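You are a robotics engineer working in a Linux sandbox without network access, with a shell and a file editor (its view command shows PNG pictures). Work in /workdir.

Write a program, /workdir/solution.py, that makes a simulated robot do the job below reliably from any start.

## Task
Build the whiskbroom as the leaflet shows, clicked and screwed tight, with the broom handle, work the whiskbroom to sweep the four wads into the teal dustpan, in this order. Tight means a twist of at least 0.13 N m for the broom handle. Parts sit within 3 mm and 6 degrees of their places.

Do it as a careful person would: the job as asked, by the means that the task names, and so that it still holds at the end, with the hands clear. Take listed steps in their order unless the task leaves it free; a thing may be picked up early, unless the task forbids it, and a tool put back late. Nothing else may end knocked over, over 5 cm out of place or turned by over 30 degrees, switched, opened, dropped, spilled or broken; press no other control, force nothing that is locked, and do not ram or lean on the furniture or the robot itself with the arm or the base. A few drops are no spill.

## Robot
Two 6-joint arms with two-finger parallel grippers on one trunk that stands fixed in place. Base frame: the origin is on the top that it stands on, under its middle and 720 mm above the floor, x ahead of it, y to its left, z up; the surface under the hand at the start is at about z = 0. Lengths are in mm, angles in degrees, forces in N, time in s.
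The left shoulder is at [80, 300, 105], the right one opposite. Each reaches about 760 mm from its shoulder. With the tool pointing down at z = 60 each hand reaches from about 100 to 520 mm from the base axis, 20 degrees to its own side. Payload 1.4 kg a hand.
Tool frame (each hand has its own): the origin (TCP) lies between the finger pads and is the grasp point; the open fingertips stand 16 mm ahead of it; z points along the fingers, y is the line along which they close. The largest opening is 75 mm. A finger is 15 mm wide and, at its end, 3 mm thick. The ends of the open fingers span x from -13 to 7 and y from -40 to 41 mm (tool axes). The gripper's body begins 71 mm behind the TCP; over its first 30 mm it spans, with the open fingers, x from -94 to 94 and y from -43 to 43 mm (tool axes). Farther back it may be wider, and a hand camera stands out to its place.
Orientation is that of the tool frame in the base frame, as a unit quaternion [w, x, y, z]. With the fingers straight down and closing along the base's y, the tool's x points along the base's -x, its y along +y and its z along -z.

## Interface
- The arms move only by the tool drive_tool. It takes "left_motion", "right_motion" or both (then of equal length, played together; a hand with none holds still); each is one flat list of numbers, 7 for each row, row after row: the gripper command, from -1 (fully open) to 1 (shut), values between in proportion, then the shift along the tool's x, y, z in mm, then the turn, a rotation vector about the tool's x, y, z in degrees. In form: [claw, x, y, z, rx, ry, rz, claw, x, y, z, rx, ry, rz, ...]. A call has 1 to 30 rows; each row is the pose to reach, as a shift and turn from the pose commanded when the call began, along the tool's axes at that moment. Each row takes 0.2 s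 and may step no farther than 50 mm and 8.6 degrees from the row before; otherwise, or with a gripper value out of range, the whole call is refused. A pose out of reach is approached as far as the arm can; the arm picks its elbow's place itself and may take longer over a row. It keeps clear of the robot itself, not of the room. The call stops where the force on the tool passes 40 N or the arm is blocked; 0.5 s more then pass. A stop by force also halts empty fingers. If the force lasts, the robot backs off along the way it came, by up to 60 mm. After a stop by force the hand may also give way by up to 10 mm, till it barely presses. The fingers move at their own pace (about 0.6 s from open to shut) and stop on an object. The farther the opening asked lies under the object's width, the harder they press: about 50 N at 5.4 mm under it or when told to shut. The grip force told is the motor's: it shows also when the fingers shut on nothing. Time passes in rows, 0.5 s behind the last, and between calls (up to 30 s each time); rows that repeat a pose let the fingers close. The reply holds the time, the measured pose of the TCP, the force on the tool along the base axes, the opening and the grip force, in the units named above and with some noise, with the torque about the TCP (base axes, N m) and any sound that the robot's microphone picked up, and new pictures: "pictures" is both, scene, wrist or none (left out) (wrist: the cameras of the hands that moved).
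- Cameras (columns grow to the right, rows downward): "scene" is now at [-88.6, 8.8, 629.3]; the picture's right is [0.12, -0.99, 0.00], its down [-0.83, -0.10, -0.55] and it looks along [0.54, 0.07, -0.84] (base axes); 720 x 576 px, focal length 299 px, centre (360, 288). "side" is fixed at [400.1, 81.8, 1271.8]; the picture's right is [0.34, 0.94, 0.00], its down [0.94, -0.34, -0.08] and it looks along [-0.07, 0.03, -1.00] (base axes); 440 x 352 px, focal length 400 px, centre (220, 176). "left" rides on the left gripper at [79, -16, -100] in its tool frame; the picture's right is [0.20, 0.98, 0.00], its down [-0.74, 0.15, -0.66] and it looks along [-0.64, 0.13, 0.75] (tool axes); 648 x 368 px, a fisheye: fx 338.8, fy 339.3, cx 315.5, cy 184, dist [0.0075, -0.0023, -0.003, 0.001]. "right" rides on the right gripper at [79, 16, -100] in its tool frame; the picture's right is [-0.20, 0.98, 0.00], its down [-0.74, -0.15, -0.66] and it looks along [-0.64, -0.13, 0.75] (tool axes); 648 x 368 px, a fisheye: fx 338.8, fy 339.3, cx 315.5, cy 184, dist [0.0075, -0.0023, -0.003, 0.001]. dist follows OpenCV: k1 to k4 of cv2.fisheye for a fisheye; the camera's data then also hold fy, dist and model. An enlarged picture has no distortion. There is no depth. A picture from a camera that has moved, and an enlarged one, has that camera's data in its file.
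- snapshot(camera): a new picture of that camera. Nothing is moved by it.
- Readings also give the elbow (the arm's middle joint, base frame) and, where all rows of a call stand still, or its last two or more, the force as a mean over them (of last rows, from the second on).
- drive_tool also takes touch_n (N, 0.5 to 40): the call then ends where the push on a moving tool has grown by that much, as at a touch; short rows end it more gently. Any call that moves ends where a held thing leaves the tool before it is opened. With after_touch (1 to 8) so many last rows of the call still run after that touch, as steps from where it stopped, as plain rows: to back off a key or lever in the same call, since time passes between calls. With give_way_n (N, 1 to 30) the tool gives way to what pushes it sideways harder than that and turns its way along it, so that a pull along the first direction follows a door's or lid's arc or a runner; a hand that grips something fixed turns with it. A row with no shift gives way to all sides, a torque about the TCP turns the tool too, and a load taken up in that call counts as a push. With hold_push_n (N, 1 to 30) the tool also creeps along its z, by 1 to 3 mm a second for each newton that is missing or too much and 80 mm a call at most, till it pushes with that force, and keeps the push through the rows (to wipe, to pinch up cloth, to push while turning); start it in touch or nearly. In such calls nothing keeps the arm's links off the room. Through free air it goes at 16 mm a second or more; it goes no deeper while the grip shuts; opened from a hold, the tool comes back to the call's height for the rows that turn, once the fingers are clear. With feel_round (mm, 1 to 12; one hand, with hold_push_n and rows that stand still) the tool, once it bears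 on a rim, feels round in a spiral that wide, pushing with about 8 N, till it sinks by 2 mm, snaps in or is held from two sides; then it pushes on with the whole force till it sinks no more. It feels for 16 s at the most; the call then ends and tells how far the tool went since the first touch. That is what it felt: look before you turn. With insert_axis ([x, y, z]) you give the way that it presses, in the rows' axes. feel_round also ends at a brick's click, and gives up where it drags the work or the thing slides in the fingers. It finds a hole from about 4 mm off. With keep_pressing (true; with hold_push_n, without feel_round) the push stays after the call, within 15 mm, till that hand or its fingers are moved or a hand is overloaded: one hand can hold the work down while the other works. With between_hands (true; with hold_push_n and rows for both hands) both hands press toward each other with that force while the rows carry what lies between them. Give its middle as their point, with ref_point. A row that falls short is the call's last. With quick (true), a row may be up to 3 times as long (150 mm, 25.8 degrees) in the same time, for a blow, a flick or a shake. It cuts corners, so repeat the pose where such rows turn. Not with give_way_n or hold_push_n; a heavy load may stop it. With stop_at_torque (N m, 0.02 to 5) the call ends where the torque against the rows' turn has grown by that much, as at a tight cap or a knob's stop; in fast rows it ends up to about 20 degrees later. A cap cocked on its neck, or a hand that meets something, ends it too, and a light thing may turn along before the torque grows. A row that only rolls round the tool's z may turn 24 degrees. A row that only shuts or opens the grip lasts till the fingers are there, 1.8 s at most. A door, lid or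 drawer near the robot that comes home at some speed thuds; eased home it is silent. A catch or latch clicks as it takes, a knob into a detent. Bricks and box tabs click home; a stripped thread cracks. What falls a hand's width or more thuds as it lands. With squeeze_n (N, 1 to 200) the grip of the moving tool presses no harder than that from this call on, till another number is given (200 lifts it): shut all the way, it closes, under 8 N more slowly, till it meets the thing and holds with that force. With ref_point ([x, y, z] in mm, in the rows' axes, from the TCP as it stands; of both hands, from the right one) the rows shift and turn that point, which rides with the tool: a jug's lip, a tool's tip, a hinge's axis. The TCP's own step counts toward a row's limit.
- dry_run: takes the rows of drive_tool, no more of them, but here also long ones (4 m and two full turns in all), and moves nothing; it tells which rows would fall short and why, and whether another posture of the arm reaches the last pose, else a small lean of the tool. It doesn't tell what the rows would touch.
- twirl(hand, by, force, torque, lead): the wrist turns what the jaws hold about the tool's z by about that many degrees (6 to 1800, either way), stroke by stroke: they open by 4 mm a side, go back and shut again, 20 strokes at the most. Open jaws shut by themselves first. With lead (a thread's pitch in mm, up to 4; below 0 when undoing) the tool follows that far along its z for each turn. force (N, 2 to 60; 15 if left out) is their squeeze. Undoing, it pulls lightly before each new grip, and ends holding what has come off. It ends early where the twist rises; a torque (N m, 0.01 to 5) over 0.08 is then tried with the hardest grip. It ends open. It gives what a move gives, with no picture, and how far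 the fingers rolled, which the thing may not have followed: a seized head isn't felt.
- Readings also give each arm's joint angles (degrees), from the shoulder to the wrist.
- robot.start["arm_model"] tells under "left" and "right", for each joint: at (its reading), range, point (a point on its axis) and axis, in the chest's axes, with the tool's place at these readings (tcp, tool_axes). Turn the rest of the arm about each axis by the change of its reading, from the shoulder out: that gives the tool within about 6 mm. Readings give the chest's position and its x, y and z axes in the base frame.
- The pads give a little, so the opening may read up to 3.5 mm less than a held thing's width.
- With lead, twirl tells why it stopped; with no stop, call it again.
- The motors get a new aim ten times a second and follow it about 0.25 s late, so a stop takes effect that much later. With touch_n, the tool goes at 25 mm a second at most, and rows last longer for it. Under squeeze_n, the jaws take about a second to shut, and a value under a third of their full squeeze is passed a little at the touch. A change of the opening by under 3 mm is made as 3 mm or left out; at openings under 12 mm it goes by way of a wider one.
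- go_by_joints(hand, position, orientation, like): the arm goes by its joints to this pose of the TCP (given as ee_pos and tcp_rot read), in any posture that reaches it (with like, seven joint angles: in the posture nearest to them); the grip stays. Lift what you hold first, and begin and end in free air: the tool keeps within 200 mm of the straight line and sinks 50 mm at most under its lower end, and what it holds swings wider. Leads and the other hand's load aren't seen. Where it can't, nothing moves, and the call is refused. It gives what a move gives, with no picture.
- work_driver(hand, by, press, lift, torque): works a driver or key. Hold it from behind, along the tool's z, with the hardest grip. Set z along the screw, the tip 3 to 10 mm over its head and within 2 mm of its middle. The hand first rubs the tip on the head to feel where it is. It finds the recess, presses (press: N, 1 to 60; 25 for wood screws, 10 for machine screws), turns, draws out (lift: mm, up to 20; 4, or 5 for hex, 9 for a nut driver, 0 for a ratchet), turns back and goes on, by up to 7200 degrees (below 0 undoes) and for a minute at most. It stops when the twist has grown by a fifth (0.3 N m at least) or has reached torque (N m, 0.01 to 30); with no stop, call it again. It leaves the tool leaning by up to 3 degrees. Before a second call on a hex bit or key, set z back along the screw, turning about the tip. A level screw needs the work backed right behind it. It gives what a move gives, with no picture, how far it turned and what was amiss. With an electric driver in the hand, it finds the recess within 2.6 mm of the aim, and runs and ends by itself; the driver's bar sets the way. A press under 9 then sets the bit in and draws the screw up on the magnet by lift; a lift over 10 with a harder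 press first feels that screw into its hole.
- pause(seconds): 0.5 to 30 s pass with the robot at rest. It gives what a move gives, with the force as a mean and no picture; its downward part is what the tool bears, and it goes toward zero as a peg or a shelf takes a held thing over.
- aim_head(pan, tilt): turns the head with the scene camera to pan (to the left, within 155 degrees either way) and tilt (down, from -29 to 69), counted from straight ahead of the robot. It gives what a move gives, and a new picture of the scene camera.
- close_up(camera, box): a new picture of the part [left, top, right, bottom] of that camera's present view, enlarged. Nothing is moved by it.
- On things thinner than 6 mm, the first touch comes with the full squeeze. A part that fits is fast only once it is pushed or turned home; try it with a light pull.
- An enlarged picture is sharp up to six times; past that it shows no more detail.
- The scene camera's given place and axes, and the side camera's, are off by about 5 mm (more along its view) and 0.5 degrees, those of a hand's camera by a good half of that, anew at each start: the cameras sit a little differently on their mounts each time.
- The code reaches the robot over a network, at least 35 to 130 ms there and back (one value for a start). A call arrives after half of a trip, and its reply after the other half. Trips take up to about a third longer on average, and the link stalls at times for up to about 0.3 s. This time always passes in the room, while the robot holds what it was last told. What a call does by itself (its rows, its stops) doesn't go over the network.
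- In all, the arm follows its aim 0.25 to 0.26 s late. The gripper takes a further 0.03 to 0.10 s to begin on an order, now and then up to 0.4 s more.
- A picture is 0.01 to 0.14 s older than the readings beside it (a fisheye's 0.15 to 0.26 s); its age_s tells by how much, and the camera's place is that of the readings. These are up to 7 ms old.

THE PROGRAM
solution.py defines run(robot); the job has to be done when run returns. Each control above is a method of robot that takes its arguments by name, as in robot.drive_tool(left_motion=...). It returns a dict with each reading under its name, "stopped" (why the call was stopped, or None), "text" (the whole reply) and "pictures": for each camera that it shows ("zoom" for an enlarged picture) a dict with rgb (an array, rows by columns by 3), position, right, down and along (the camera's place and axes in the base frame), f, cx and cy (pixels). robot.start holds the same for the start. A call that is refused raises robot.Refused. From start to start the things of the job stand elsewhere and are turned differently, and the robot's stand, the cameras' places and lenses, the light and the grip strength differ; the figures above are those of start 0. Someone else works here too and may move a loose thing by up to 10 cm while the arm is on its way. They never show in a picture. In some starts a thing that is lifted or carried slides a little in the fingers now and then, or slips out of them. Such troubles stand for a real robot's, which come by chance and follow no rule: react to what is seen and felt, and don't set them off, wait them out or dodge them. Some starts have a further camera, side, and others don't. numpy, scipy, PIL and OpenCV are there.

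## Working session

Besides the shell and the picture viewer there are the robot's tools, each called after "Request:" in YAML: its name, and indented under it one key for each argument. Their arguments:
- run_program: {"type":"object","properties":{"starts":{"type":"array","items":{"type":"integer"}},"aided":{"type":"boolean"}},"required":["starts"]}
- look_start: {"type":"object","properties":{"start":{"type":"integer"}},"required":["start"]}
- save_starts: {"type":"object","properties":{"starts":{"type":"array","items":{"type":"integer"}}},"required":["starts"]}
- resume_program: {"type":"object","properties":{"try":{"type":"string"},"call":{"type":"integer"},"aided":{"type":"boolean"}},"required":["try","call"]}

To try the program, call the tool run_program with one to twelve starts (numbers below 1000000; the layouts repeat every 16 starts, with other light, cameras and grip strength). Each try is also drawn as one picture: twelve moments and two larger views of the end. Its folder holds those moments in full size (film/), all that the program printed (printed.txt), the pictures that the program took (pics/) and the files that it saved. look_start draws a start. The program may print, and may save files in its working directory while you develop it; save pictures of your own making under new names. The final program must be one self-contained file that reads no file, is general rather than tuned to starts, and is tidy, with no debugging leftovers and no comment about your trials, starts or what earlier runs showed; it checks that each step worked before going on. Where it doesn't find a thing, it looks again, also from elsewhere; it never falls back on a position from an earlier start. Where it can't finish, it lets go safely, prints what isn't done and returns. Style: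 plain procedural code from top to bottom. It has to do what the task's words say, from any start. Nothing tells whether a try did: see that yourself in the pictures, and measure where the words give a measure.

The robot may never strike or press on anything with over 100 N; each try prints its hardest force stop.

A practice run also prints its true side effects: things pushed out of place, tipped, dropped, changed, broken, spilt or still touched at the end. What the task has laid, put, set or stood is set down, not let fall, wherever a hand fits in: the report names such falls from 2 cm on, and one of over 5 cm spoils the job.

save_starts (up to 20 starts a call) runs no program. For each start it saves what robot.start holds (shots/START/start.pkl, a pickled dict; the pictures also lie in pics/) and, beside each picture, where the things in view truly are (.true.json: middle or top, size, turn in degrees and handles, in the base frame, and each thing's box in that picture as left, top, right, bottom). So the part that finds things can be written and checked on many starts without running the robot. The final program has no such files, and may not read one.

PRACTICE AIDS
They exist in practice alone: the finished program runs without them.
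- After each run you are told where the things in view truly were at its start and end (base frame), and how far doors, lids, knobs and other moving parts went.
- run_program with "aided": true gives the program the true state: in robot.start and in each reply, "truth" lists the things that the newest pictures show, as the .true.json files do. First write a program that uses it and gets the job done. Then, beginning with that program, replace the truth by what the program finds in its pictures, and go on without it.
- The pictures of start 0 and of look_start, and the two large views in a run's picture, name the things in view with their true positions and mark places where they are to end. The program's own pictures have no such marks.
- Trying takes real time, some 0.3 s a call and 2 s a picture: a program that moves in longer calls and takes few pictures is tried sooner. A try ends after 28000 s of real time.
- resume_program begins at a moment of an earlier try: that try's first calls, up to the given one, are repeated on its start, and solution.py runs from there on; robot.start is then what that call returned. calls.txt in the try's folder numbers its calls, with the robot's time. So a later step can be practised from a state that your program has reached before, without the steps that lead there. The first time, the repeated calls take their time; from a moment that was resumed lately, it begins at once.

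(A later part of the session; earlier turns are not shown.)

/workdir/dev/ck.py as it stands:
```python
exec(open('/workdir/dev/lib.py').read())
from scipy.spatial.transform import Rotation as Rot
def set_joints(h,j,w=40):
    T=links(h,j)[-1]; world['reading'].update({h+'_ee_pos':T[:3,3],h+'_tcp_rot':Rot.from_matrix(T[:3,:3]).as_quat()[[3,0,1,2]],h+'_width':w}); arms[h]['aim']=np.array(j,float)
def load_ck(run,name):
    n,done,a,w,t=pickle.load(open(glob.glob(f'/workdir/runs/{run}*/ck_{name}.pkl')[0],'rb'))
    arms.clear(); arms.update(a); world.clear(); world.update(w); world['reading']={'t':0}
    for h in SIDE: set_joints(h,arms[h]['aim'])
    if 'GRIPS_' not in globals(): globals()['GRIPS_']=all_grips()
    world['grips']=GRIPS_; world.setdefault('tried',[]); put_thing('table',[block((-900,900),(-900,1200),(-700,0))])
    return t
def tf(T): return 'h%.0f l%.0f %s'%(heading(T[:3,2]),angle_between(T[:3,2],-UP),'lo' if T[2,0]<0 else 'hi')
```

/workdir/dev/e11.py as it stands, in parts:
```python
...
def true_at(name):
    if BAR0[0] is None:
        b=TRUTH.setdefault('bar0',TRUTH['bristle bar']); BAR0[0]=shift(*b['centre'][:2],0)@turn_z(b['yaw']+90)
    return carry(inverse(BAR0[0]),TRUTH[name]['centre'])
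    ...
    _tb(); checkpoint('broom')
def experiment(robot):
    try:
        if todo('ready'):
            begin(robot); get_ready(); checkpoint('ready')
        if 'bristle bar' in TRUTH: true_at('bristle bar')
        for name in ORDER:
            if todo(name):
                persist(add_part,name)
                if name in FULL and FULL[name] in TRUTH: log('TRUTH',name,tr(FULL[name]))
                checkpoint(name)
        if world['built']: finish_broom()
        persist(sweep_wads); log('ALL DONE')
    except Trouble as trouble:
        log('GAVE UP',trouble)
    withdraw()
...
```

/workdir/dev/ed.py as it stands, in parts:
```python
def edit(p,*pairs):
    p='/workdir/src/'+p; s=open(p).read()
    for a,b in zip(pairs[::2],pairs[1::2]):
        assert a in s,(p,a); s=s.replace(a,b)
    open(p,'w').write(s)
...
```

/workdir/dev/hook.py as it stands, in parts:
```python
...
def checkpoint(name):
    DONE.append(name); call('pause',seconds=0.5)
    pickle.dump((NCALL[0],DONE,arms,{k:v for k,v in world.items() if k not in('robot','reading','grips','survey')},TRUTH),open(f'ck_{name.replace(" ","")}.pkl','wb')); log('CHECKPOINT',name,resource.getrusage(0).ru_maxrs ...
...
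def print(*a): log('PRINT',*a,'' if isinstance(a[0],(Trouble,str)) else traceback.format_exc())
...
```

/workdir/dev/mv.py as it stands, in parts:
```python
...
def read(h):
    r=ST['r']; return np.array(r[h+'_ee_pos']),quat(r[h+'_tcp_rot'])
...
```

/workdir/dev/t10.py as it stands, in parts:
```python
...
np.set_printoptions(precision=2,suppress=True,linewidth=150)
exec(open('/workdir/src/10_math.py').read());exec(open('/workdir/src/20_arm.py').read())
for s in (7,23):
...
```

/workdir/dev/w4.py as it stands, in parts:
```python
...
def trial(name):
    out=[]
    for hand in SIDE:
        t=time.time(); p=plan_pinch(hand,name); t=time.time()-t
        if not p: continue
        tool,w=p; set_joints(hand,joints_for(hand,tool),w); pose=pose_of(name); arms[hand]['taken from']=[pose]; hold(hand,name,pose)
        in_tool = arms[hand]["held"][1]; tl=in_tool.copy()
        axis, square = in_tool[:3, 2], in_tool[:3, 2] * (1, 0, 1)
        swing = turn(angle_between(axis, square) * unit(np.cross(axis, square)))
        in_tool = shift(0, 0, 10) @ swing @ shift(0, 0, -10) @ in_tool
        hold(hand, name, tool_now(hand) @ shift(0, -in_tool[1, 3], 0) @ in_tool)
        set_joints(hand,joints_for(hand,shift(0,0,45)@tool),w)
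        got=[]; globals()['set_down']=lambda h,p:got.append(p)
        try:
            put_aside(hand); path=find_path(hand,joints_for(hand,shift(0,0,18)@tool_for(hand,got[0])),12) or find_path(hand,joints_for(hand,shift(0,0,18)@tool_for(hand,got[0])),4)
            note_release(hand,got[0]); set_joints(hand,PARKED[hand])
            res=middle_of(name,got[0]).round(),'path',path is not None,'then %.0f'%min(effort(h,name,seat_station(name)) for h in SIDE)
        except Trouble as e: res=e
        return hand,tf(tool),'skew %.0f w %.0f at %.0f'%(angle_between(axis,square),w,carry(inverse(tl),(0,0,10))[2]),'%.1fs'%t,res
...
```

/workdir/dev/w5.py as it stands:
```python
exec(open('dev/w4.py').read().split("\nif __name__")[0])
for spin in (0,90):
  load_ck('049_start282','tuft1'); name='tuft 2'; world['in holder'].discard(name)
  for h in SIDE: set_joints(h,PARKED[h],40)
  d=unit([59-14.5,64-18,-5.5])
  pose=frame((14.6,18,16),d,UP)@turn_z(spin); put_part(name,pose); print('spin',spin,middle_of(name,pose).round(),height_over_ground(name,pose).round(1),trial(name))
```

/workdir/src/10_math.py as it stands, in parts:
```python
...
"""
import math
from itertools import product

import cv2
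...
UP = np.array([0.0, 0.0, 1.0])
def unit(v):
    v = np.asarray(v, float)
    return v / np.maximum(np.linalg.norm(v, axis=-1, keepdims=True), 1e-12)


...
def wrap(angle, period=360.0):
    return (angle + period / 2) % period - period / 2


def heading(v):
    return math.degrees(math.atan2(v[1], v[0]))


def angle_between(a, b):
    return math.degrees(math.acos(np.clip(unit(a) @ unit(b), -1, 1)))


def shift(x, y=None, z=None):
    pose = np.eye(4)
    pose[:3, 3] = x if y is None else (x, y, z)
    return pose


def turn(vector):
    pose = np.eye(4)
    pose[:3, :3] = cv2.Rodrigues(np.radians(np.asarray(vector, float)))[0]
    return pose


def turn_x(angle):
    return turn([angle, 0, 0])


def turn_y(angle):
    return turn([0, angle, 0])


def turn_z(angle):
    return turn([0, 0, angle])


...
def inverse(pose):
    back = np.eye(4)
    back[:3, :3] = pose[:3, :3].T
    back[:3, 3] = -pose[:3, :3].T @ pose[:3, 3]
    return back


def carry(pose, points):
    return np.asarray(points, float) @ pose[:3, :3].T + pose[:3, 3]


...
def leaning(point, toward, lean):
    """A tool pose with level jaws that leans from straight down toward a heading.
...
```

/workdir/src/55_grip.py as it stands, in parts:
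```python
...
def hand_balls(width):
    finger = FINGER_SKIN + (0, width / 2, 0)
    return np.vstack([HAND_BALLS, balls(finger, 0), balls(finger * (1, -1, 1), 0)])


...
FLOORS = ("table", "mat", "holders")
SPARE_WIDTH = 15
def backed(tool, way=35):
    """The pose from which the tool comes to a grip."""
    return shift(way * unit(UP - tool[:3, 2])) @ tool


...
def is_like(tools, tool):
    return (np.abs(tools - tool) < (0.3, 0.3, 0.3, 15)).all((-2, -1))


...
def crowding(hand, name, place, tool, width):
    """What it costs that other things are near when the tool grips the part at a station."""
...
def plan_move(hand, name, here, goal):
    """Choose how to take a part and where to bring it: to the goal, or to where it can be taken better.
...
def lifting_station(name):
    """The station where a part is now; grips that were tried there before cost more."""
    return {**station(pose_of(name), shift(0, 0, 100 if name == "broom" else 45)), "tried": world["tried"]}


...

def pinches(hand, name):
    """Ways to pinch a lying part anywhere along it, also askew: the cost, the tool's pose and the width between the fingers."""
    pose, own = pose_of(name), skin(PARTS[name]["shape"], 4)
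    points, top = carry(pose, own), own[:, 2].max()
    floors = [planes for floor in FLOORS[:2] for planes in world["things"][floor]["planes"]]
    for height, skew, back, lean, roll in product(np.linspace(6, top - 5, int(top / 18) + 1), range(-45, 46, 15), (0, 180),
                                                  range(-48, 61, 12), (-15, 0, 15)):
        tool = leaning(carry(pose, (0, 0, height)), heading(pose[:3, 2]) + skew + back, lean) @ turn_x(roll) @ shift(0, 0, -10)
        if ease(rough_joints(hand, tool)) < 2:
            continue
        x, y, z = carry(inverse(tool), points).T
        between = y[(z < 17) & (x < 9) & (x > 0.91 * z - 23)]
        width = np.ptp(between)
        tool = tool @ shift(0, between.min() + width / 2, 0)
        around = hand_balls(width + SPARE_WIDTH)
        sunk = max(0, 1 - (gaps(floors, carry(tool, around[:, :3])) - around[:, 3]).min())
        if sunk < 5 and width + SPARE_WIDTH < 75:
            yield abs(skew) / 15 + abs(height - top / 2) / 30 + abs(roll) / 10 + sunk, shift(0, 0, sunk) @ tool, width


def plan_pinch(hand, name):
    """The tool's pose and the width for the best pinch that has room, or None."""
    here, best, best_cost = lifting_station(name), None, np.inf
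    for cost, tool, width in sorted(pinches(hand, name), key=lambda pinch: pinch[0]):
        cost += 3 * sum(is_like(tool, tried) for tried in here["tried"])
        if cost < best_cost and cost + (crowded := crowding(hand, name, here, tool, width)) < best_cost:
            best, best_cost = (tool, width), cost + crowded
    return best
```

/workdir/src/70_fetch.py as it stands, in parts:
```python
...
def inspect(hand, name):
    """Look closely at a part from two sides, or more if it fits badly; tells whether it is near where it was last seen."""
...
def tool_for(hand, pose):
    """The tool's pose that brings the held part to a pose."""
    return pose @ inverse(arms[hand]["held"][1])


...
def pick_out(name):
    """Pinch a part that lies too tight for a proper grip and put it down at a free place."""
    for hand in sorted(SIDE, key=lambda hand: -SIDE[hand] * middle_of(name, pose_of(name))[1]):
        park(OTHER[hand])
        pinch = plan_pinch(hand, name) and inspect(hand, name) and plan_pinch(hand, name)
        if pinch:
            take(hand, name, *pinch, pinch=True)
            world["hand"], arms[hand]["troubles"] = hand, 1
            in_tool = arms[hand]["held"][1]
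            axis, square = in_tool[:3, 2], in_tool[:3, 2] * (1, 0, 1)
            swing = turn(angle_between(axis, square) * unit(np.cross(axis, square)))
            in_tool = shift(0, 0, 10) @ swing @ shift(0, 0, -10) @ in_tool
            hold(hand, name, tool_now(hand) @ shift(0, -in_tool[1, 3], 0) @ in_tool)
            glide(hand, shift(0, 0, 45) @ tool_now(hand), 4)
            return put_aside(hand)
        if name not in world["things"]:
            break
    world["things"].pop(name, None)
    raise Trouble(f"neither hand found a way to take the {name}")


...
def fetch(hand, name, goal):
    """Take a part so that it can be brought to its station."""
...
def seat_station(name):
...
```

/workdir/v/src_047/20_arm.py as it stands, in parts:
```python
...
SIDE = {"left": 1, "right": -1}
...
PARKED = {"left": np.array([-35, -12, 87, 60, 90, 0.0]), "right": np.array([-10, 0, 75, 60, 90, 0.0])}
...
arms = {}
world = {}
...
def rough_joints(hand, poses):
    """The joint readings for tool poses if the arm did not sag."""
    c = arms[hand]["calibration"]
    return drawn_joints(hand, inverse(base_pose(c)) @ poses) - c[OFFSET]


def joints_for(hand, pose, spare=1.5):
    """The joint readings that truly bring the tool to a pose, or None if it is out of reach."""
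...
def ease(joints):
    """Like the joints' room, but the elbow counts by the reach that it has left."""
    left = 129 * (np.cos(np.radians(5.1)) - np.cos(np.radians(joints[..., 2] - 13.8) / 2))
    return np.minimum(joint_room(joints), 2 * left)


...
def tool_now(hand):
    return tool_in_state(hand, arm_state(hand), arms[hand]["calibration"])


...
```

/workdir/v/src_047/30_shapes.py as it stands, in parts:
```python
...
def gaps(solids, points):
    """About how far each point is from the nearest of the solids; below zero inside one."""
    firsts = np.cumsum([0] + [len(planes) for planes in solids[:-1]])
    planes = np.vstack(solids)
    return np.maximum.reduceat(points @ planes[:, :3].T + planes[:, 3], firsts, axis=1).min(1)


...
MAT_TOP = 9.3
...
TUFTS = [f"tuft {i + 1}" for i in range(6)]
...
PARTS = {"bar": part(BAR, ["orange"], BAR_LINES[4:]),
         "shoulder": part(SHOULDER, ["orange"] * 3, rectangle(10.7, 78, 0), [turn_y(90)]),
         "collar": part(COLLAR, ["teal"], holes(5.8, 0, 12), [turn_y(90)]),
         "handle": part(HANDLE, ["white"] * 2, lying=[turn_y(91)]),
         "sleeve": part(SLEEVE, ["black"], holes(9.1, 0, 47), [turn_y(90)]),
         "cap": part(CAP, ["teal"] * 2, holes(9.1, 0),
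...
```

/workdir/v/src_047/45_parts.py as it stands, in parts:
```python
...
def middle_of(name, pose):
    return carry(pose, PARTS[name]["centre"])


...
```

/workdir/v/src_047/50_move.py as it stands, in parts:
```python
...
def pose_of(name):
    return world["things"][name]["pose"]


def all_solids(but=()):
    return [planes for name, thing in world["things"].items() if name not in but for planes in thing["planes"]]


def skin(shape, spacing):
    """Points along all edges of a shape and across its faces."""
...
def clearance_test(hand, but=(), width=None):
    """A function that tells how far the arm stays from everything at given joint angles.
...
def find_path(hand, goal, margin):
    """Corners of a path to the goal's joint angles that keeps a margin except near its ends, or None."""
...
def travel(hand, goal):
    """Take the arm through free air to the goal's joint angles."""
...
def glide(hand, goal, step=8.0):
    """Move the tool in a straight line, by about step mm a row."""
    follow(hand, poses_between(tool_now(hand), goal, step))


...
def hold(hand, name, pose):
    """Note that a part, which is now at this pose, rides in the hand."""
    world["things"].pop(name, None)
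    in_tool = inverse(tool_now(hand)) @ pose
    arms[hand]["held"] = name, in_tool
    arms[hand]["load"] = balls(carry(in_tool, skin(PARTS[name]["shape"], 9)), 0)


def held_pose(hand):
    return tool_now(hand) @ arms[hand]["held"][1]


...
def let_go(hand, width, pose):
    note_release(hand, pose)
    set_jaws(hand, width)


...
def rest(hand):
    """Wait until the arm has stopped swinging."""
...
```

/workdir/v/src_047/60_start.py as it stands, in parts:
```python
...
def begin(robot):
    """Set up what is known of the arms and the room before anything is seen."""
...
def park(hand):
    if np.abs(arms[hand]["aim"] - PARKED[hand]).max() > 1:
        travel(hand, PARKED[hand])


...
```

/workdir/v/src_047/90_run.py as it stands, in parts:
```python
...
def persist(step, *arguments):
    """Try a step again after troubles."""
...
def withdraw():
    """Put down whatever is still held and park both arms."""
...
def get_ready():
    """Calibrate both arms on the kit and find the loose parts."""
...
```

View /workdir/v/a.png

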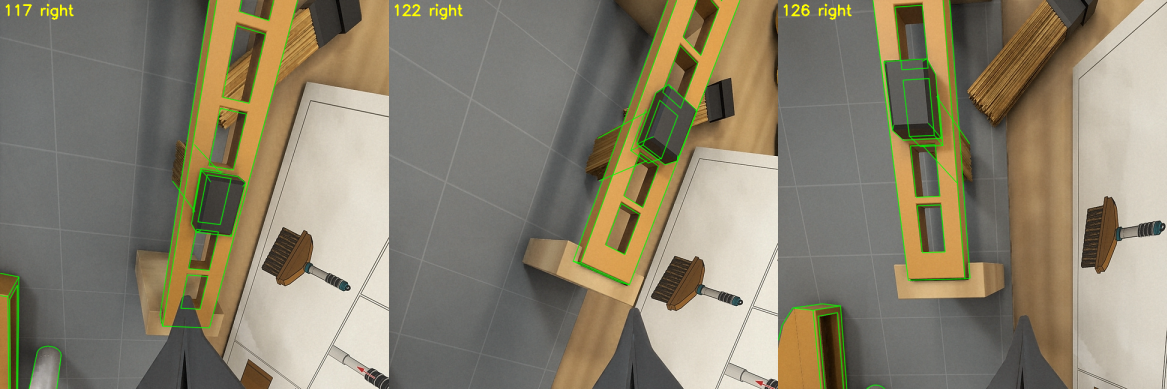

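```bash
cd /workdir && python - <<'E'
exec(open('dev/ed.py').read())
edit('10_math.py','import math\nfrom itertools import product\n','import math\n')
between('55_grip.py','def pinches(',None,'''def plan_pinch(hand, name):
    """Search for a way to pinch a lying part anywhere along it, also askew; gives the tool's pose and the width, or None."""
    pose, own = pose_of(name), skin(PARTS[name]["shape"], 4)
    points, top = carry(pose, own), own[:, 2].max()
    floors = [planes for floor in FLOORS[:2] for planes in world["things"][floor]["planes"]]
    bounds = np.array([(6, -225, -48, -20), (top - 5, 135, 66, 20)])

    def judged(way):
        height, toward, lean, roll = way = way.clip(*bounds)
        tool = leaning(carry(pose, (0, 0, height)), heading(pose[:3, 2]) + toward, lean) @ turn_x(roll) @ shift(0, 0, -10)
        x, y, z = carry(inverse(tool), points).T
        between = y[(z < 17) & (x < 9) & (x > 0.91 * z - 23)]
        width, skew = np.ptp(between), abs(wrap(toward, 180))
        tool = tool @ shift(0, between.min() + width / 2, 0)
        around = hand_balls(width + SPARE_WIDTH)
        sunk = max(0, 1 - (gaps(floors, carry(tool, around[:, :3])) - around[:, 3]).min())
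        tool = shift(0, 0, sunk) @ tool
        joints = [joints_for(hand, step) for step in (tool, backed(tool, 15), backed(tool), shift(0, 0, 45) @ tool)]
        if skew > 55 or sunk > 5 or width + SPARE_WIDTH > 75 or any(step is None for step in joints):
            return np.inf, way, None
        gap = min(map(clearance_test(hand, (name,) + FLOORS[:2], width + SPARE_WIDTH), joints))
        cost = skew / 15 + abs(height - top / 2) / 30 + abs(roll) / 10 + sunk + 3 * sum(is_like(tool, tried) for tried in world["tried"])
        return cost + max(0, 8 - gap) + 8 * max(0, 2 - gap), way, (tool, width) if gap > 1 else None

    chance = np.random.default_rng(len(world["tried"]))
    results = [judged(chance.uniform(*bounds)) for _ in range(1500)]
    for spread in (8, 8, 4, 2):
        results = sorted(results, key=lambda result: result[0])[:16]
        results += [judged(way + spread * chance.normal(size=4)) for _, way, _ in results * 12]
    return min(results, key=lambda result: result[0])[2]


''')
E
python dev/w5.py; (python dev/w4.py v/w2c.txt 0 > v/w4a.txt 2>&1 & python dev/w4.py v/w2c.txt 1 > v/w4b.txt 2>&1; wait); sort -n v/w4a.txt v/w4b.txt | cut -c1-170; grep -c None v/w4a.txt v/w4b.txt
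```

```text
spin 0 [49. 53. 12.] -1.1 ('left', 'h20 l15 lo', 'skew 45 w 54 at 58', '10.9s', (array([-125.,  -40.,   26.]), 'path', False, 'then 26'))
spin 90 [49. 53. 12.] -5.2 ('left', 'h17 l16 lo', 'skew 47 w 50 at 61', '8.0s', (array([-125.,  -40.,   31.]), 'path', False, 'then 21'))
Still running in the background as job /tmp/bash_jobs.1000/cfe7e9deb575 (pid 12426).
```

```bash
cd /workdir && sleep 200; sort -n v/w4a.txt v/w4b.txt | cut -c1-170; grep -c None v/w4a.txt v/w4b.txt
```

```text
9 tuft 3 holders [ 11. 274.  21.] -140 ('left', 'h39 l12 lo', 'skew 31 w 26 at 57', '53.5s', (array([-125.,  -40.,   21.]), 'path', True, 'then 21'))
10 tuft 5 jig [-46. -53.  17.] -112 ('left', 'h30 l15 hi', 'skew 36 w 41 at 76', '44.0s', (array([-125.,  -40.,   17.]), 'path', True, 'then 9'))
12 tuft 4 behind [ 75. -30.   8.] 65 ('left', 'h-85 l58 lo', 'skew 31 w 41 at 70', '25.2s', (array([-125.,  -40.,   17.]), 'path', True, 'then 8'))
13 tuft 6 far side [ 65. 304.   8.] 103 None
15 tuft 6 jig [-30. -49.  17.] -101 ('left', 'h22 l10 hi', 'skew 55 w 42 at 84', '31.1s', (array([-125.,  -40.,   17.]), 'path', False, 'then 9'))
16 tuft 4 open [-69. -70.  21.] 35 ('left', 'h24 l2 hi', 'skew 0 w 10 at 47', '46.7s', (array([-125.,  -40.,   21.]), 'path', True, 'then 20'))
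18 tuft 6 open [-57. -59.  21.] 23 ('left', 'h23 l61 lo', 'skew 0 w 11 at 47', '34.9s', (array([-125.,  -40.,   31.]), 'path', True, 'then 25'))
21 tuft 2 far side [ 78. 174.   8.] 71 None
28 tuft 4 far side [ 58. 212.  12.] -78 ('left', 'h-24 l18 lo', 'skew 7 w 17 at 13', '35.0s', (array([-125.,  -40.,   21.]), 'path', True, 'then 20'))
32 tuft 6 holders [  2. 298.  21.] -102 ('left', 'h159 l18 hi', 'skew 3 w 14 at 46', '37.8s', (array([-125.,  -40.,   21.]), 'path', True, 'then 23'))
34 tuft 1 behind [54. -8. 17.] -126 ('left', 'h-11 l20 lo', 'skew 47 w 53 at 29', '23.0s', (array([-125.,  -40.,   26.]), 'path', True, 'then 9'))
39 tuft 6 far side [ 73. 170.   8.] -85 None
41 tuft 4 behind [48. 37. 12.] 94 ('left', 'h-109 l37 lo', 'skew 6 w 15 at 8', '35.2s', (array([-125.,  -40.,   21.]), 'path', True, 'then 15'))
42 tuft 1 holders [-164.  300.   21.] -176 None
50 tuft 5 far side [ 43. 120.  21.] -100 ('left', 'h-99 l61 lo', 'skew 0 w 11 at 50', '37.0s', (array([-125.,  -40.,   31.]), 'path', True, 'then 25'))
52 tuft 6 open [-57. -61.  21.] -62 ('left', 'h-61 l58 lo', 'skew 0 w 11 at 48', '32.5s', (array([-125.,  -40.,   21.]), 'path', True, 'then 22'))
55 tuft 6 open [-171.   96.   21.] 32 ('left', 'h32 l24 lo', 'skew 0 w 10 at 49', '42.7s', (array([-125.,  -40.,   21.]), 'path', True, 'then 22'))
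58 tuft 4 behind [ 47. -51.  17.] 110 None
62 tuft 3 holders [  4. 279.  21.] 95 ('left', 'h-132 l18 lo', 'skew 3 w 14 at 49', '43.5s', (array([-125.,  -40.,   21.]), 'path', True, 'then 22'))
65 tuft 2 jig [-45.  47.  17.] 82 ('left', 'h37 l13 hi', 'skew 45 w 42 at 17', '38.0s', (array([-125.,  -40.,   17.]), 'path', True, 'then 25'))
69 tuft 1 holders [-188.  175.   17.] -77 ('left', 'h-60 l45 lo', 'skew 8 w 26 at 7', '48.5s', (array([-188.,  175.,   17.]), 'path', True, 'then inf'))
v/w4a.txt:2
v/w4b.txt:3
```

```bash
cd /workdir && kill -- -$(cat /tmp/bash_jobs.1000/cfe7e9deb575/pid) 2>/dev/null; python - <<'E'
exec(open('dev/ed.py').read())
edit('10_math.py','import math\n','import math\nfrom itertools import product\n')
between('55_grip.py','def plan_pinch(',None,'''PINCH_POINT = shift(0, 0, 10)


def pinches(hand, name):
    """Ways to pinch a lying part anywhere along it, also askew: the cost, the tool's pose and the width between the fingers."""
    pose, own = pose_of(name), skin(PARTS[name]["shape"], 4)
    points, top = carry(pose, own), own[:, 2].max()
    floors = [planes for floor in FLOORS[:2] for planes in world["things"][floor]["planes"]]
    for height, skew, back, lean, roll in product(np.linspace(6, top - 5, int(top / 18) + 1), range(-45, 46, 15), (0, 180),
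                                                  range(-48, 61, 12), (-15, 0, 15)):
        tool = leaning(carry(pose, (0, 0, height)), heading(pose[:3, 2]) + skew + back, lean) @ turn_x(roll) @ inverse(PINCH_POINT)
        if ease(rough_joints(hand, tool)) < 2:
            continue
        x, y, z = carry(inverse(tool), points).T
        between = y[(z < 17) & (x < 9) & (x > 0.91 * z - 23)]
        width = np.ptp(between)
        tool = tool @ shift(0, between.min() + width / 2, 0)
        around = hand_balls(width + SPARE_WIDTH)
        sunk = max(0, 1 - (gaps(floors, carry(tool, around[:, :3])) - around[:, 3]).min())
        if sunk < 5 and width + SPARE_WIDTH < 75:
            yield abs(skew) / 15 + abs(height - top / 2) / 30 + abs(roll) / 10 + sunk, shift(0, 0, sunk) @ tool, width


def swung(pose, tool):
    """Where a part ends up when the fingers shut on it askew and swing it square to themselves."""
    pinched = inverse(tool @ PINCH_POINT) @ pose
    axis, square = pinched[:3, 2], pinched[:3, 2] * (1, 0, 1)
    pinched = turn(angle_between(axis, square) * unit(np.cross(axis, square))) @ pinched
    return tool @ PINCH_POINT @ shift(0, -pinched[1, 3], 0) @ pinched


def plan_pinch(hand, name):
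    """The tool's pose and the width for the best pinch that leaves room for the hand and the part, or None."""
    here, best, best_cost = lifting_station(name), None, np.inf
    own, others = skin(PARTS[name]["shape"], 9), all_solids((name,) + FLOORS[:2])
    for cost, tool, width in sorted(pinches(hand, name), key=lambda pinch: pinch[0]):
        cost += 3 * sum(is_like(tool, tried) for tried in here["tried"])
        points = carry(swung(here["pose"], tool), own)
        if cost < best_cost and min(gaps(others, points + height * UP).min() for height in (0, 45)) > -2:
            cost += crowding(hand, name, here, tool, width)
            if cost < best_cost:
                best, best_cost = (tool, width), cost
    return best


''')
between('70_fetch.py','''            in_tool = arms[hand]["held"][1]
            axis''','''            glide(hand, shift(0, 0, 45)''','''            hold(hand, name, swung(held_pose(hand), tool_now(hand)))
''')
s=open('dev/w4.py').read()
i=s.index("        in_tool = shift(0, 0, 10)"); j=s.index("        set_joints(hand,joints_for(hand,shift(0,0,45)")
s=s[:i]+"        hold(hand,name,swung(held_pose(hand),tool_now(hand)))\n"+s[j:]
open('dev/w4.py','w').write(s)
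E
python dev/w5.py; (python dev/w4.py v/w2c.txt 0 > v/w4a.txt 2>&1 & python dev/w4.py v/w2c.txt 1 > v/w4b.txt 2>&1; wait); sort -n v/w4a.txt v/w4b.txt | cut -c1-170 | grep -v "skew 0"; grep -c None v/w4a.txt v/w4b.txt
```

```text
spin 0 [49. 53. 12.] -1.1 None
spin 90 [49. 53. 12.] -5.2 None
1 cap jig [-47.  92.  24.] 52 ('left', 'h22 l12 hi', 'skew 25 w 27 at 5', '2.7s', (array([-125.,  -40.,   24.]), 'path', True, 'then 24'))
4 cap behind [ 74. -66.  13.] -9 ('right', 'h55 l28 lo', 'skew 37 w 28 at 6', '0.5s', (array([-125.,  -40.,   22.]), 'path', True, 'then 22'))
4 collar behind [ 74. -66.  14.] -9 ('right', 'h55 l28 lo', 'skew 35 w 31 at 5', '2.0s', (array([-125.,  -40.,   24.]), 'path', True, 'then 5'))
4 shoulder behind [ 74. -66.  24.] -9 None
4 sleeve behind [ 74. -66.  13.] -9 ('right', 'h55 l28 lo', 'skew 35 w 43 at 24', '4.7s', (array([-125.,  -40.,   22.]), 'path', True, 'then 5'))
5 cap behind [35. 41. 21.] -174 None
5 collar behind [35. 41. 24.] -174 None
5 sleeve behind [35. 41. 22.] -174 None
9 tuft 3 holders [ 11. 274.  21.] -140 ('left', 'h103 l28 lo', 'skew 35 w 30 at 41', '6.4s', (array([-125.,  -40.,   28.]), 'path', True, 'then 23'))
10 tuft 5 jig [-46. -53.  17.] -112 ('left', 'h-22 l15 lo', 'skew 1 w 23 at 58', '6.2s', (array([-125.,  -40.,   17.]), 'path', True, 'then 8'))
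12 tuft 4 behind [ 75. -30.   8.] 65 None
13 tuft 6 far side [ 65. 304.   8.] 103 None
14 cap far side [  43. -120.   12.] -107 ('right', 'h106 l28 hi', 'skew 6 w 26 at 7', '0.2s', (array([-125.,  -40.,   22.]), 'path', True, 'then 20'))
15 tuft 6 jig [-30. -49.  17.] -101 None
21 collar behind [ 29. -32.  15.] 0 None
21 sleeve behind [ 29. -32.  33.] 0 None
21 tuft 2 far side [ 78. 174.   8.] 71 None
28 collar behind [49. 69. 14.] -84 None
28 sleeve behind [49. 69. 13.] -84 None
28 tuft 4 far side [ 58. 212.  12.] -78 ('left', 'h49 l19 lo', 'skew 3 w 15 at 24', '2.9s', (array([-125.,  -40.,   21.]), 'path', True, 'then 9'))
32 tuft 6 holders [  2. 298.  21.] -102 None
34 tuft 1 behind [54. -8. 17.] -126 None
39 tuft 6 far side [ 73. 170.   8.] -85 None
41 tuft 4 behind [48. 37. 12.] 94 None
42 tuft 1 holders [-164.  300.   21.] -176 None
58 tuft 4 behind [ 47. -51.  17.] 110 None
62 tuft 3 holders [  4. 279.  21.] 95 ('left', 'h-107 l19 lo', 'skew 26 w 20 at 6', '3.7s', (array([-125.,  -40.,   21.]), 'path', True, 'then 22'))
64 tuft 4 behind [ 50. -74.  12.] -95 ('right', 'h137 l19 hi', 'skew 3 w 23 at 92', '2.8s', (array([-125.,  -40.,   21.]), 'path', True, 'then 12'))
65 tuft 2 jig [-45.  47.  17.] 82 ('left', 'h37 l24 hi', 'skew 45 w 47 at 22', '3.6s', (array([-125.,  -40.,   17.]), 'path', True, 'then 25'))
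69 tuft 1 holders [-188.  175.   17.] -77 ('left', 'h-44 l28 lo', 'skew 5 w 26 at 6', '2.9s', (array([-188.,  175.,   17.]), 'path', True, 'then inf'))
74 tuft 2 far side [ 81. 217.  12.] 95 None
78 tuft 5 behind [ 66. 108.   8.] -59 ('left', 'h-89 l12 hi', 'skew 30 w 31 at 8', '3.0s', (array([-125.,  -40.,   17.]), 'path', True, 'then 25'))
82 tuft 5 behind [ 49. -19.  12.] -97 None
91 tuft 5 far side [ 65. 234.   8.] 105 ('left', 'h-90 l12 lo', 'skew 15 w 27 at 91', '3.0s', (array([-125.,  -40.,   17.]), 'path', True, 'then 10'))
99 tuft 6 holders [-18. 129.  21.] 13 ('left', 'h28 l60 lo', 'skew 15 w 14 at 6', '3.8s', (array([-125.,  -40.,   21.]), 'path', True, 'then 23'))
101 tuft 2 holders [-89. 220.  21.] 123 ('left', 'h-18 l39 lo', 'skew 23 w 23 at 41', '6.4s', (array([-125.,  -40.,   21.]), 'path', True, 'then 19'))
108 tuft 1 jig [-13. -60.  21.] 36 ('left', 'h21 l12 hi', 'skew 15 w 14 at 5', '2.2s', (array([-125.,  -40.,   21.]), 'path', True, 'then 23'))
109 tuft 4 far side [ 34. 293.  12.] -42 None
112 tuft 2 far side [ 46. 225.  16.] 6 ('left', 'h-39 l12 lo', 'skew 45 w 52 at 25', '1.5s', (array([-125.,  -40.,   17.]), 'path', True, 'then 25'))
116 tuft 2 far side [ 56. 292.  16.] -18 None
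124 tuft 6 far side [ 30. 297.  21.] 179 ('left', 'h51 l19 lo', 'skew 3 w 13 at 57', '3.5s', (array([-125.,  -40.,   21.]), 'path', True, 'then 21'))
139 tuft 3 far side [ 54. 209.  16.] 29 ('left', 'h62 l28 lo', 'skew 5 w 26 at 23', '3.5s', (array([-125.,  -40.,   26.]), 'path', True, 'then 27'))
141 tuft 3 behind [  89. -109.   12.] -25 ('left', 'h5 l24 lo', 'skew 30 w 26 at 40', '1.6s', (array([-125.,  -40.,   21.]), 'path', True, 'then 25'))
148 tuft 1 holders [-82. 287.  21.] -140 None
v/w4a.txt:12
v/w4b.txt:11
```

```bash
cd /workdir && python - <<'E'
s=open('dev/e10.py').read()
s=s[:s.index('def experiment(robot):')]+'''
_effort=effort; FORCE=[None]
def effort(*a): return np.inf if FORCE[0] else _effort(*a)
_pick=pick_out
def pick_out(name):
    _pick(name); FORCE[0]=None; log('PICKED OUT',name)
_pinches=pinches
def pinches(hand,name):
    axis=pose_of(name)[:3,2]
    for c,t,w in _pinches(hand,name):
        sk=abs(90-angle_between(axis,t[:3,1])); roll=abs(t[2,1])>0.1
        yield c+8*(FORCE[0]=='skew' and sk<25)+8*(FORCE[0]=='roll' and not roll),t,w
_pp=plan_pinch
def plan_pinch(hand,name):
    r=_pp(hand,name); p=pose_of(name)
    log('plan_pinch',hand,name,middle_of(name,p).round(),round(heading(p[:3,2])),r and (tf(r[0]),round(r[1]),'at',carry(inverse(p),carry(r[0],(0,0,10))).round(),'skew',round(90-angle_between(p[:3,2],r[0][:3,1])),'roll %.2f'%r[0][2,1])); return r
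def topple(name,rng):
    hand='left'; park('right'); fetch(hand,name,seat_station(name))
    for _ in range(300):
        x,y=[(-80,-50),(-70,60),(-110,90),(-60,0)][rng.integers(4)]
        pose=shift(x,y,MAT_TOP+6)@turn_z(rng.uniform(0,360))@turn_y(30)@turn_z(rng.uniform(0,360))
        j=joints_for(hand,tool_for(hand,pose),3)
        if j is not None and clearance_test(hand,('mat',),60)(j)>15 and find_path(hand,j,5) and joints_for(hand,backed(tool_for(hand,pose))) is not None: break
    travel(hand,j); rest(hand); let_go(hand,60,pose); glide(hand,backed(tool_now(hand)),6); park(hand); del world['things'][name]
def experiment(robot):
    try:
        begin(robot); get_ready(); checkpoint('ready'); true_at('bristle bar')
        rng=np.random.default_rng(int(abs(robot.start['left_ee_pos'][0]*1e4+robot.start['right_ee_pos'][2]*100)))
        for name,how in zip(TUFTS,rng.permutation(['square','skew','roll'])):
            topple(name,rng); FORCE[0]=how; log('TEST',name,how); checkpoint('t'+name)
            persist(add_part,name); checkpoint(name)
        for name in ('sleeve','cap','collar'):
            if angle_between(pose_of(name)[:3,2],UP)>45 and angle_between(pose_of(name)[:3,2],UP)<150:
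                FORCE[0]='skew'; log('TEST',name); persist(pick_out,name); log('inspect',inspect('left',name)); break
        log('ALL DONE')
    except Trouble as trouble:
        log('GAVE UP',trouble)
    withdraw()
'''
open('dev/e11.py','w').write(s)
E
./mk e11
```

```text
(no output)
```

Request:
run_program:
  starts: [262,275,282,283]
  aided: true

```text
start 262: the program ran to its end; ended at 135 s after 61 calls; force stops 0; side effects: hb tuft6 is still touched; picture: runs/050_start262/film.png
truly, at the start (base frame, mm): bristle bar middle [402.0, 38.0, 95.0], turned -89.0 degrees; broom collar middle [236.0, -156.0, 15.0], turned -89.0 degrees; grip sleeve middle [340.0, -225.0, 33.0], turned -168.0 degrees; bristle tuft middle [357.0, 312.0, 58.0], turned -89.0 degrees; bristle tuft middle [358.0, 252.0, 58.0], turned -89.0 degrees; bristle tuft middle [359.0, 192.0, 58.0], turned -89.0 degrees; bristle tuft middle [247.0, 310.0, 58.0], turned -89.0 degrees; bristle tuft middle [248.0, 250.0, 58.0], turned -89.0 degrees; bristle tuft middle [249.0, 190.0, 58.0], turned -89.0 degrees; broom shoulder middle [235.0, -283.0, 15.0], turned -169.0 degrees; broom handle middle [311.0, -154.0, 67.0], turned -89.0 degrees; hanging cap middle [406.0, -138.0, 22.0], turned -139.0 degrees; teal dustpan middle [531.0, 523.0, 32.0], turned -165.0 degrees; orange tissue wad middle [338.0, 445.0, 13.0], turned 174.0 degrees; red tissue wad middle [247.0, 420.0, 13.0], turned 9.0 degrees; whiskbroom leaflet middle [601.0, -188.0, 133.0], turned -91.0 degrees
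truly, at the end (base frame, mm): bristle bar middle [402.0, 38.0, 95.0], turned -89.0 degrees; broom collar middle [236.0, -156.0, 15.0], turned -89.0 degrees; grip sleeve middle [340.0, -225.0, 33.0], turned -168.0 degrees; bristle tuft middle [357.0, 312.0, 58.0], turned -89.0 degrees; bristle tuft middle [358.0, 252.0, 58.0], turned -89.0 degrees; bristle tuft middle [359.0, 192.0, 58.0], turned -89.0 degrees; bristle tuft middle [247.0, 310.0, 58.0], turned -89.0 degrees; bristle tuft middle [248.0, 250.0, 58.0], turned -89.0 degrees; bristle tuft middle [250.0, 189.0, 103.0], turned -88.0 degrees; broom shoulder middle [235.0, -283.0, 15.0], turned -169.0 degrees; broom handle middle [311.0, -154.0, 67.0], turned -89.0 degrees; hanging cap middle [406.0, -138.0, 22.0], turned -139.0 degrees; teal dustpan middle [531.0, 523.0, 32.0], turned -165.0 degrees; grey project board middle [312.0, 36.0, 49.0], turned -89.0 degrees; red tissue wad middle [247.0, 420.0, 13.0], turned 9.0 degrees; orange tissue wad middle [338.0, 445.0, 13.0], turned 174.0 degrees
ERROR

start 275: the program ran to its end; ended at 135 s after 63 calls; force stops 0; side effects: hb tuft6 is still touched; picture: runs/050_start275/film.png
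truly, at the start (base frame, mm): bristle bar middle [432.0, 39.0, 95.0], turned -91.0 degrees; broom collar middle [286.0, -171.0, 15.0], turned -57.0 degrees; grip sleeve middle [365.0, -240.0, 33.0], turned 150.0 degrees; bristle tuft middle [397.0, 314.0, 58.0], turned -91.0 degrees; bristle tuft middle [396.0, 254.0, 58.0], turned -91.0 degrees; bristle tuft middle [395.0, 194.0, 58.0], turned -91.0 degrees; bristle tuft middle [288.0, 317.0, 58.0], turned -91.0 degrees; bristle tuft middle [286.0, 257.0, 58.0], turned -91.0 degrees; bristle tuft middle [285.0, 197.0, 58.0], turned -91.0 degrees; broom shoulder middle [435.0, -205.0, 23.0], turned 94.0 degrees; broom handle middle [333.0, -149.0, 67.0], turned -91.0 degrees; hanging cap middle [276.0, -287.0, 9.0], turned -160.0 degrees; teal dustpan middle [557.0, 549.0, 32.0], turned 97.0 degrees; orange tissue wad middle [364.0, 452.0, 13.0], turned 167.0 degrees; red tissue wad middle [288.0, 438.0, 13.0], turned 27.0 degrees; green tissue wad middle [295.0, 512.0, 13.0], turned 8.0 degrees
truly, at the end (base frame, mm): bristle bar middle [432.0, 39.0, 95.0], turned -91.0 degrees; broom collar middle [286.0, -171.0, 15.0], turned -57.0 degrees; grip sleeve middle [365.0, -240.0, 33.0], turned 150.0 degrees; bristle tuft middle [397.0, 314.0, 58.0], turned -91.0 degrees; bristle tuft middle [396.0, 254.0, 58.0], turned -91.0 degrees; bristle tuft middle [395.0, 194.0, 58.0], turned -91.0 degrees; bristle tuft middle [288.0, 317.0, 58.0], turned -91.0 degrees; bristle tuft middle [286.0, 257.0, 58.0], turned -91.0 degrees; bristle tuft middle [286.0, 196.0, 103.0], turned -91.0 degrees; broom shoulder middle [435.0, -205.0, 23.0], turned 94.0 degrees; broom handle middle [333.0, -149.0, 67.0], turned -91.0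 degrees; hanging cap middle [276.0, -287.0, 9.0], turned -160.0 degrees; teal dustpan middle [557.0, 549.0, 32.0], turned 97.0 degrees; grey project board middle [342.0, 40.0, 49.0], turned -91.0 degrees; red tissue wad middle [288.0, 438.0, 13.0], turned 27.0 degrees; orange tissue wad middle [364.0, 452.0, 13.0], turned 167.0 degrees
ERROR

start 282: the program ran to its end; ended at 134 s after 61 calls; force stops 0; side effects: hb tuft6 is still touched; picture: runs/050_start282/film.png
truly, at the start (base frame, mm): bristle bar middle [408.0, 56.0, 95.0], turned -89.0 degrees; broom collar middle [390.0, -324.0, 6.0], turned -37.0 degrees; grip sleeve middle [465.0, -206.0, 12.0], turned 91.0 degrees; bristle tuft middle [365.0, 331.0, 58.0], turned -89.0 degrees; bristle tuft middle [366.0, 271.0, 58.0], turned -89.0 degrees; bristle tuft middle [366.0, 211.0, 58.0], turned -89.0 degrees; bristle tuft middle [255.0, 330.0, 58.0], turned -89.0 degrees; bristle tuft middle [256.0, 270.0, 58.0], turned -89.0 degrees; bristle tuft middle [256.0, 210.0, 58.0], turned -89.0 degrees; broom shoulder middle [251.0, -133.0, 23.0], turned -96.0 degrees; broom handle middle [315.0, -135.0, 67.0], turned -89.0 degrees; hanging cap middle [338.0, -350.0, 13.0], turned -75.0 degrees; teal dustpan middle [518.0, 510.0, 32.0], turned 166.0 degrees; orange tissue wad middle [327.0, 423.0, 13.0], turned 163.0 degrees; small yellow t-shirt middle [606.0, 229.0, 32.0], its own corners (two of the hem, then the upper outer ends) [[527.0, 225.0, 1.0], [599.0, 233.0, 1.0], [655.0, 131.0, 1.0], [551.0, 306.0, 1.0]], the middle of its top edge [690.0, 206.0, 5.0], 21% lying open; red tissue wad middle [235.0, 442.0, 13.0], turned -29.0 degrees
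truly, at the end (base frame, mm): bristle bar middle [408.0, 56.0, 95.0], turned -89.0 degrees; broom collar middle [390.0, -324.0, 6.0], turned -37.0 degrees; grip sleeve middle [465.0, -206.0, 12.0], turned 91.0 degrees; bristle tuft middle [365.0, 331.0, 58.0], turned -89.0 degrees; bristle tuft middle [366.0, 271.0, 58.0], turned -89.0 degrees; bristle tuft middle [366.0, 211.0, 58.0], turned -89.0 degrees; bristle tuft middle [255.0, 330.0, 58.0], turned -89.0 degrees; bristle tuft middle [256.0, 270.0, 58.0], turned -89.0 degrees; bristle tuft middle [258.0, 208.0, 102.0], turned -90.0 degrees; broom shoulder middle [251.0, -133.0, 23.0], turned -96.0 degrees; broom handle middle [315.0, -135.0, 67.0], turned -89.0 degrees; hanging cap middle [338.0, -350.0, 13.0], turned -75.0 degrees; teal dustpan middle [518.0, 510.0, 32.0], turned 166.0 degrees; grey project board middle [318.0, 55.0, 49.0], turned -89.0 degrees; orange tissue wad middle [327.0, 423.0, 13.0], turned 163.0 degrees; red tissue wad middle [235.0, 442.0, 13.0], turned -29.0 degrees
ERROR

start 283: the program ran to its end; ended at 137 s after 62 calls; force stops 0; side effects: hb tuft6 is still touched; picture: runs/050_start283/film.png
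truly, at the start (base frame, mm): bristle bar middle [448.0, -8.0, 95.0], turned -93.0 degrees; broom collar middle [275.0, -251.0, 15.0], turned 21.0 degrees; grip sleeve middle [422.0, -350.0, 24.0], turned -143.0 degrees; bristle tuft middle [421.0, 269.0, 58.0], turned -93.0 degrees; bristle tuft middle [419.0, 209.0, 58.0], turned -93.0 degrees; bristle tuft middle [416.0, 149.0, 58.0], turned -93.0 degrees; bristle tuft middle [312.0, 274.0, 58.0], turned -93.0 degrees; bristle tuft middle [309.0, 214.0, 58.0], turned -93.0 degrees; bristle tuft middle [306.0, 155.0, 58.0], turned -93.0 degrees; broom shoulder middle [437.0, -206.0, 23.0], turned -121.0 degrees; broom handle middle [344.0, -193.0, 67.0], turned -93.0 degrees; hanging cap middle [332.0, -313.0, 18.0], turned 48.0 degrees; teal dustpan middle [577.0, 426.0, 32.0], turned -177.0 degrees; orange tissue wad middle [377.0, 406.0, 13.0], turned 156.0 degrees; red tissue wad middle [290.0, 414.0, 13.0], turned 9.0 degrees; purple tissue wad middle [374.0, 475.0, 14.0], turned -18.0 degrees
truly, at the end (base frame, mm): bristle bar middle [448.0, -8.0, 95.0], turned -93.0 degrees; broom collar middle [275.0, -251.0, 15.0], turned 21.0 degrees; grip sleeve middle [422.0, -350.0, 24.0], turned -143.0 degrees; bristle tuft middle [421.0, 269.0, 58.0], turned -93.0 degrees; bristle tuft middle [419.0, 209.0, 58.0], turned -93.0 degrees; bristle tuft middle [416.0, 149.0, 58.0], turned -93.0 degrees; bristle tuft middle [312.0, 274.0, 58.0], turned -93.0 degrees; bristle tuft middle [309.0, 214.0, 58.0], turned -93.0 degrees; bristle tuft middle [308.0, 154.0, 103.0], turned -93.0 degrees; broom shoulder middle [437.0, -206.0, 23.0], turned -121.0 degrees; broom handle middle [344.0, -193.0, 67.0], turned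 -93.0 degrees; hanging cap middle [332.0, -313.0, 18.0], turned 48.0 degrees; teal dustpan middle [577.0, 426.0, 32.0], turned -177.0 degrees; grey project board middle [358.0, -3.0, 49.0], turned -93.0 degrees; red tissue wad middle [290.0, 414.0, 13.0], turned 9.0 degrees; orange tissue wad middle [377.0, 406.0, 13.0], turned 156.0 degrees
ERROR
```

```bash
cd /workdir && tail -22 runs/050_start262/log.txt
```

```text
         ~~~~~~~~~~^^^^^^^
  File "solution.py", line 2799, in experiment
    topple(name,rng); FORCE[0]=how; log('TEST',name,how); checkpoint('t'+name)
    ~~~~~~^^^^^^^^^^
  File "solution.py", line 2793, in topple
    travel(hand,j); rest(hand); let_go(hand,60,pose); glide(hand,backed(tool_now(hand)),6); park(hand); del world['things'][name]
    ~~~~~~^^^^^^^^
  File "solution.py", line 1278, in travel
    corners = find_path(hand, goal, world["margin"]) or find_path(hand, goal, world["margin"] / 3)
              ~~~~~~~~~^^^^^^^^^^^^^^^^^^^^^^^^^^^^^
  File "solution.py", line 1235, in find_path
    end_gaps = [clearance(end) - 1.5 for end in ends]
                ~~~~~~~~~^^^^^
  File "solution.py", line 1160, in clearance
    own = robot_balls(hand, joints, width)
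  File "solution.py", line 1131, in robot_balls
    poses = true_links(hand, joints)
  File "solution.py", line 223, in true_links
    return [base @ pose for pose in links(hand, joints + c[OFFSET] + c[SAG] * weight_torques(hand, joints))]
                                                ~~~~~~~^~~~~~~~~~~
TypeError: unsupported operand type(s) for +: 'NoneType' and 'float'
```

```bash
cd /workdir && sed -i "s/clearance_test(hand,('mat',),60)(j)>15/clearance_test(hand,('mat','table'),60)(j)>8/; s/MAT_TOP+6)@turn_z/MAT_TOP+11)@turn_z/; s/for _ in range(300):/for _ in range(3000):/" dev/e11.py && python - <<'E'
exec(open('dev/s4.py').read().split("if __name__")[0])
load_ck('050_start262','ready'); name='tuft 1'; hand='left'
for h in SIDE: set_joints(h,PARKED[h],40)
tool,w,*_=plan_move(hand,name,lifting_station(name),seat_station(name)); set_joints(hand,joints_for(hand,tool),w); hold(hand,name,pose_of(name)); set_joints(hand,joints_for(hand,shift(0,0,45)@tool),w)
rng=np.random.default_rng(1); n=0
for _ in range(300):
    x,y=[(-80,-50),(-70,60),(-110,90),(-60,0)][rng.integers(4)]
    pose=shift(x,y,MAT_TOP+11)@turn_z(rng.uniform(0,360))@turn_y(30)@turn_z(rng.uniform(0,360))
    j=joints_for(hand,tool_for(hand,pose),3)
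    if j is not None and clearance_test(hand,('mat','table'),60)(j)>8 and find_path(hand,j,5) and joints_for(hand,backed(tool_for(hand,pose))) is not None: n+=1
print(n)
E
./mk e11
```

```text
84
```

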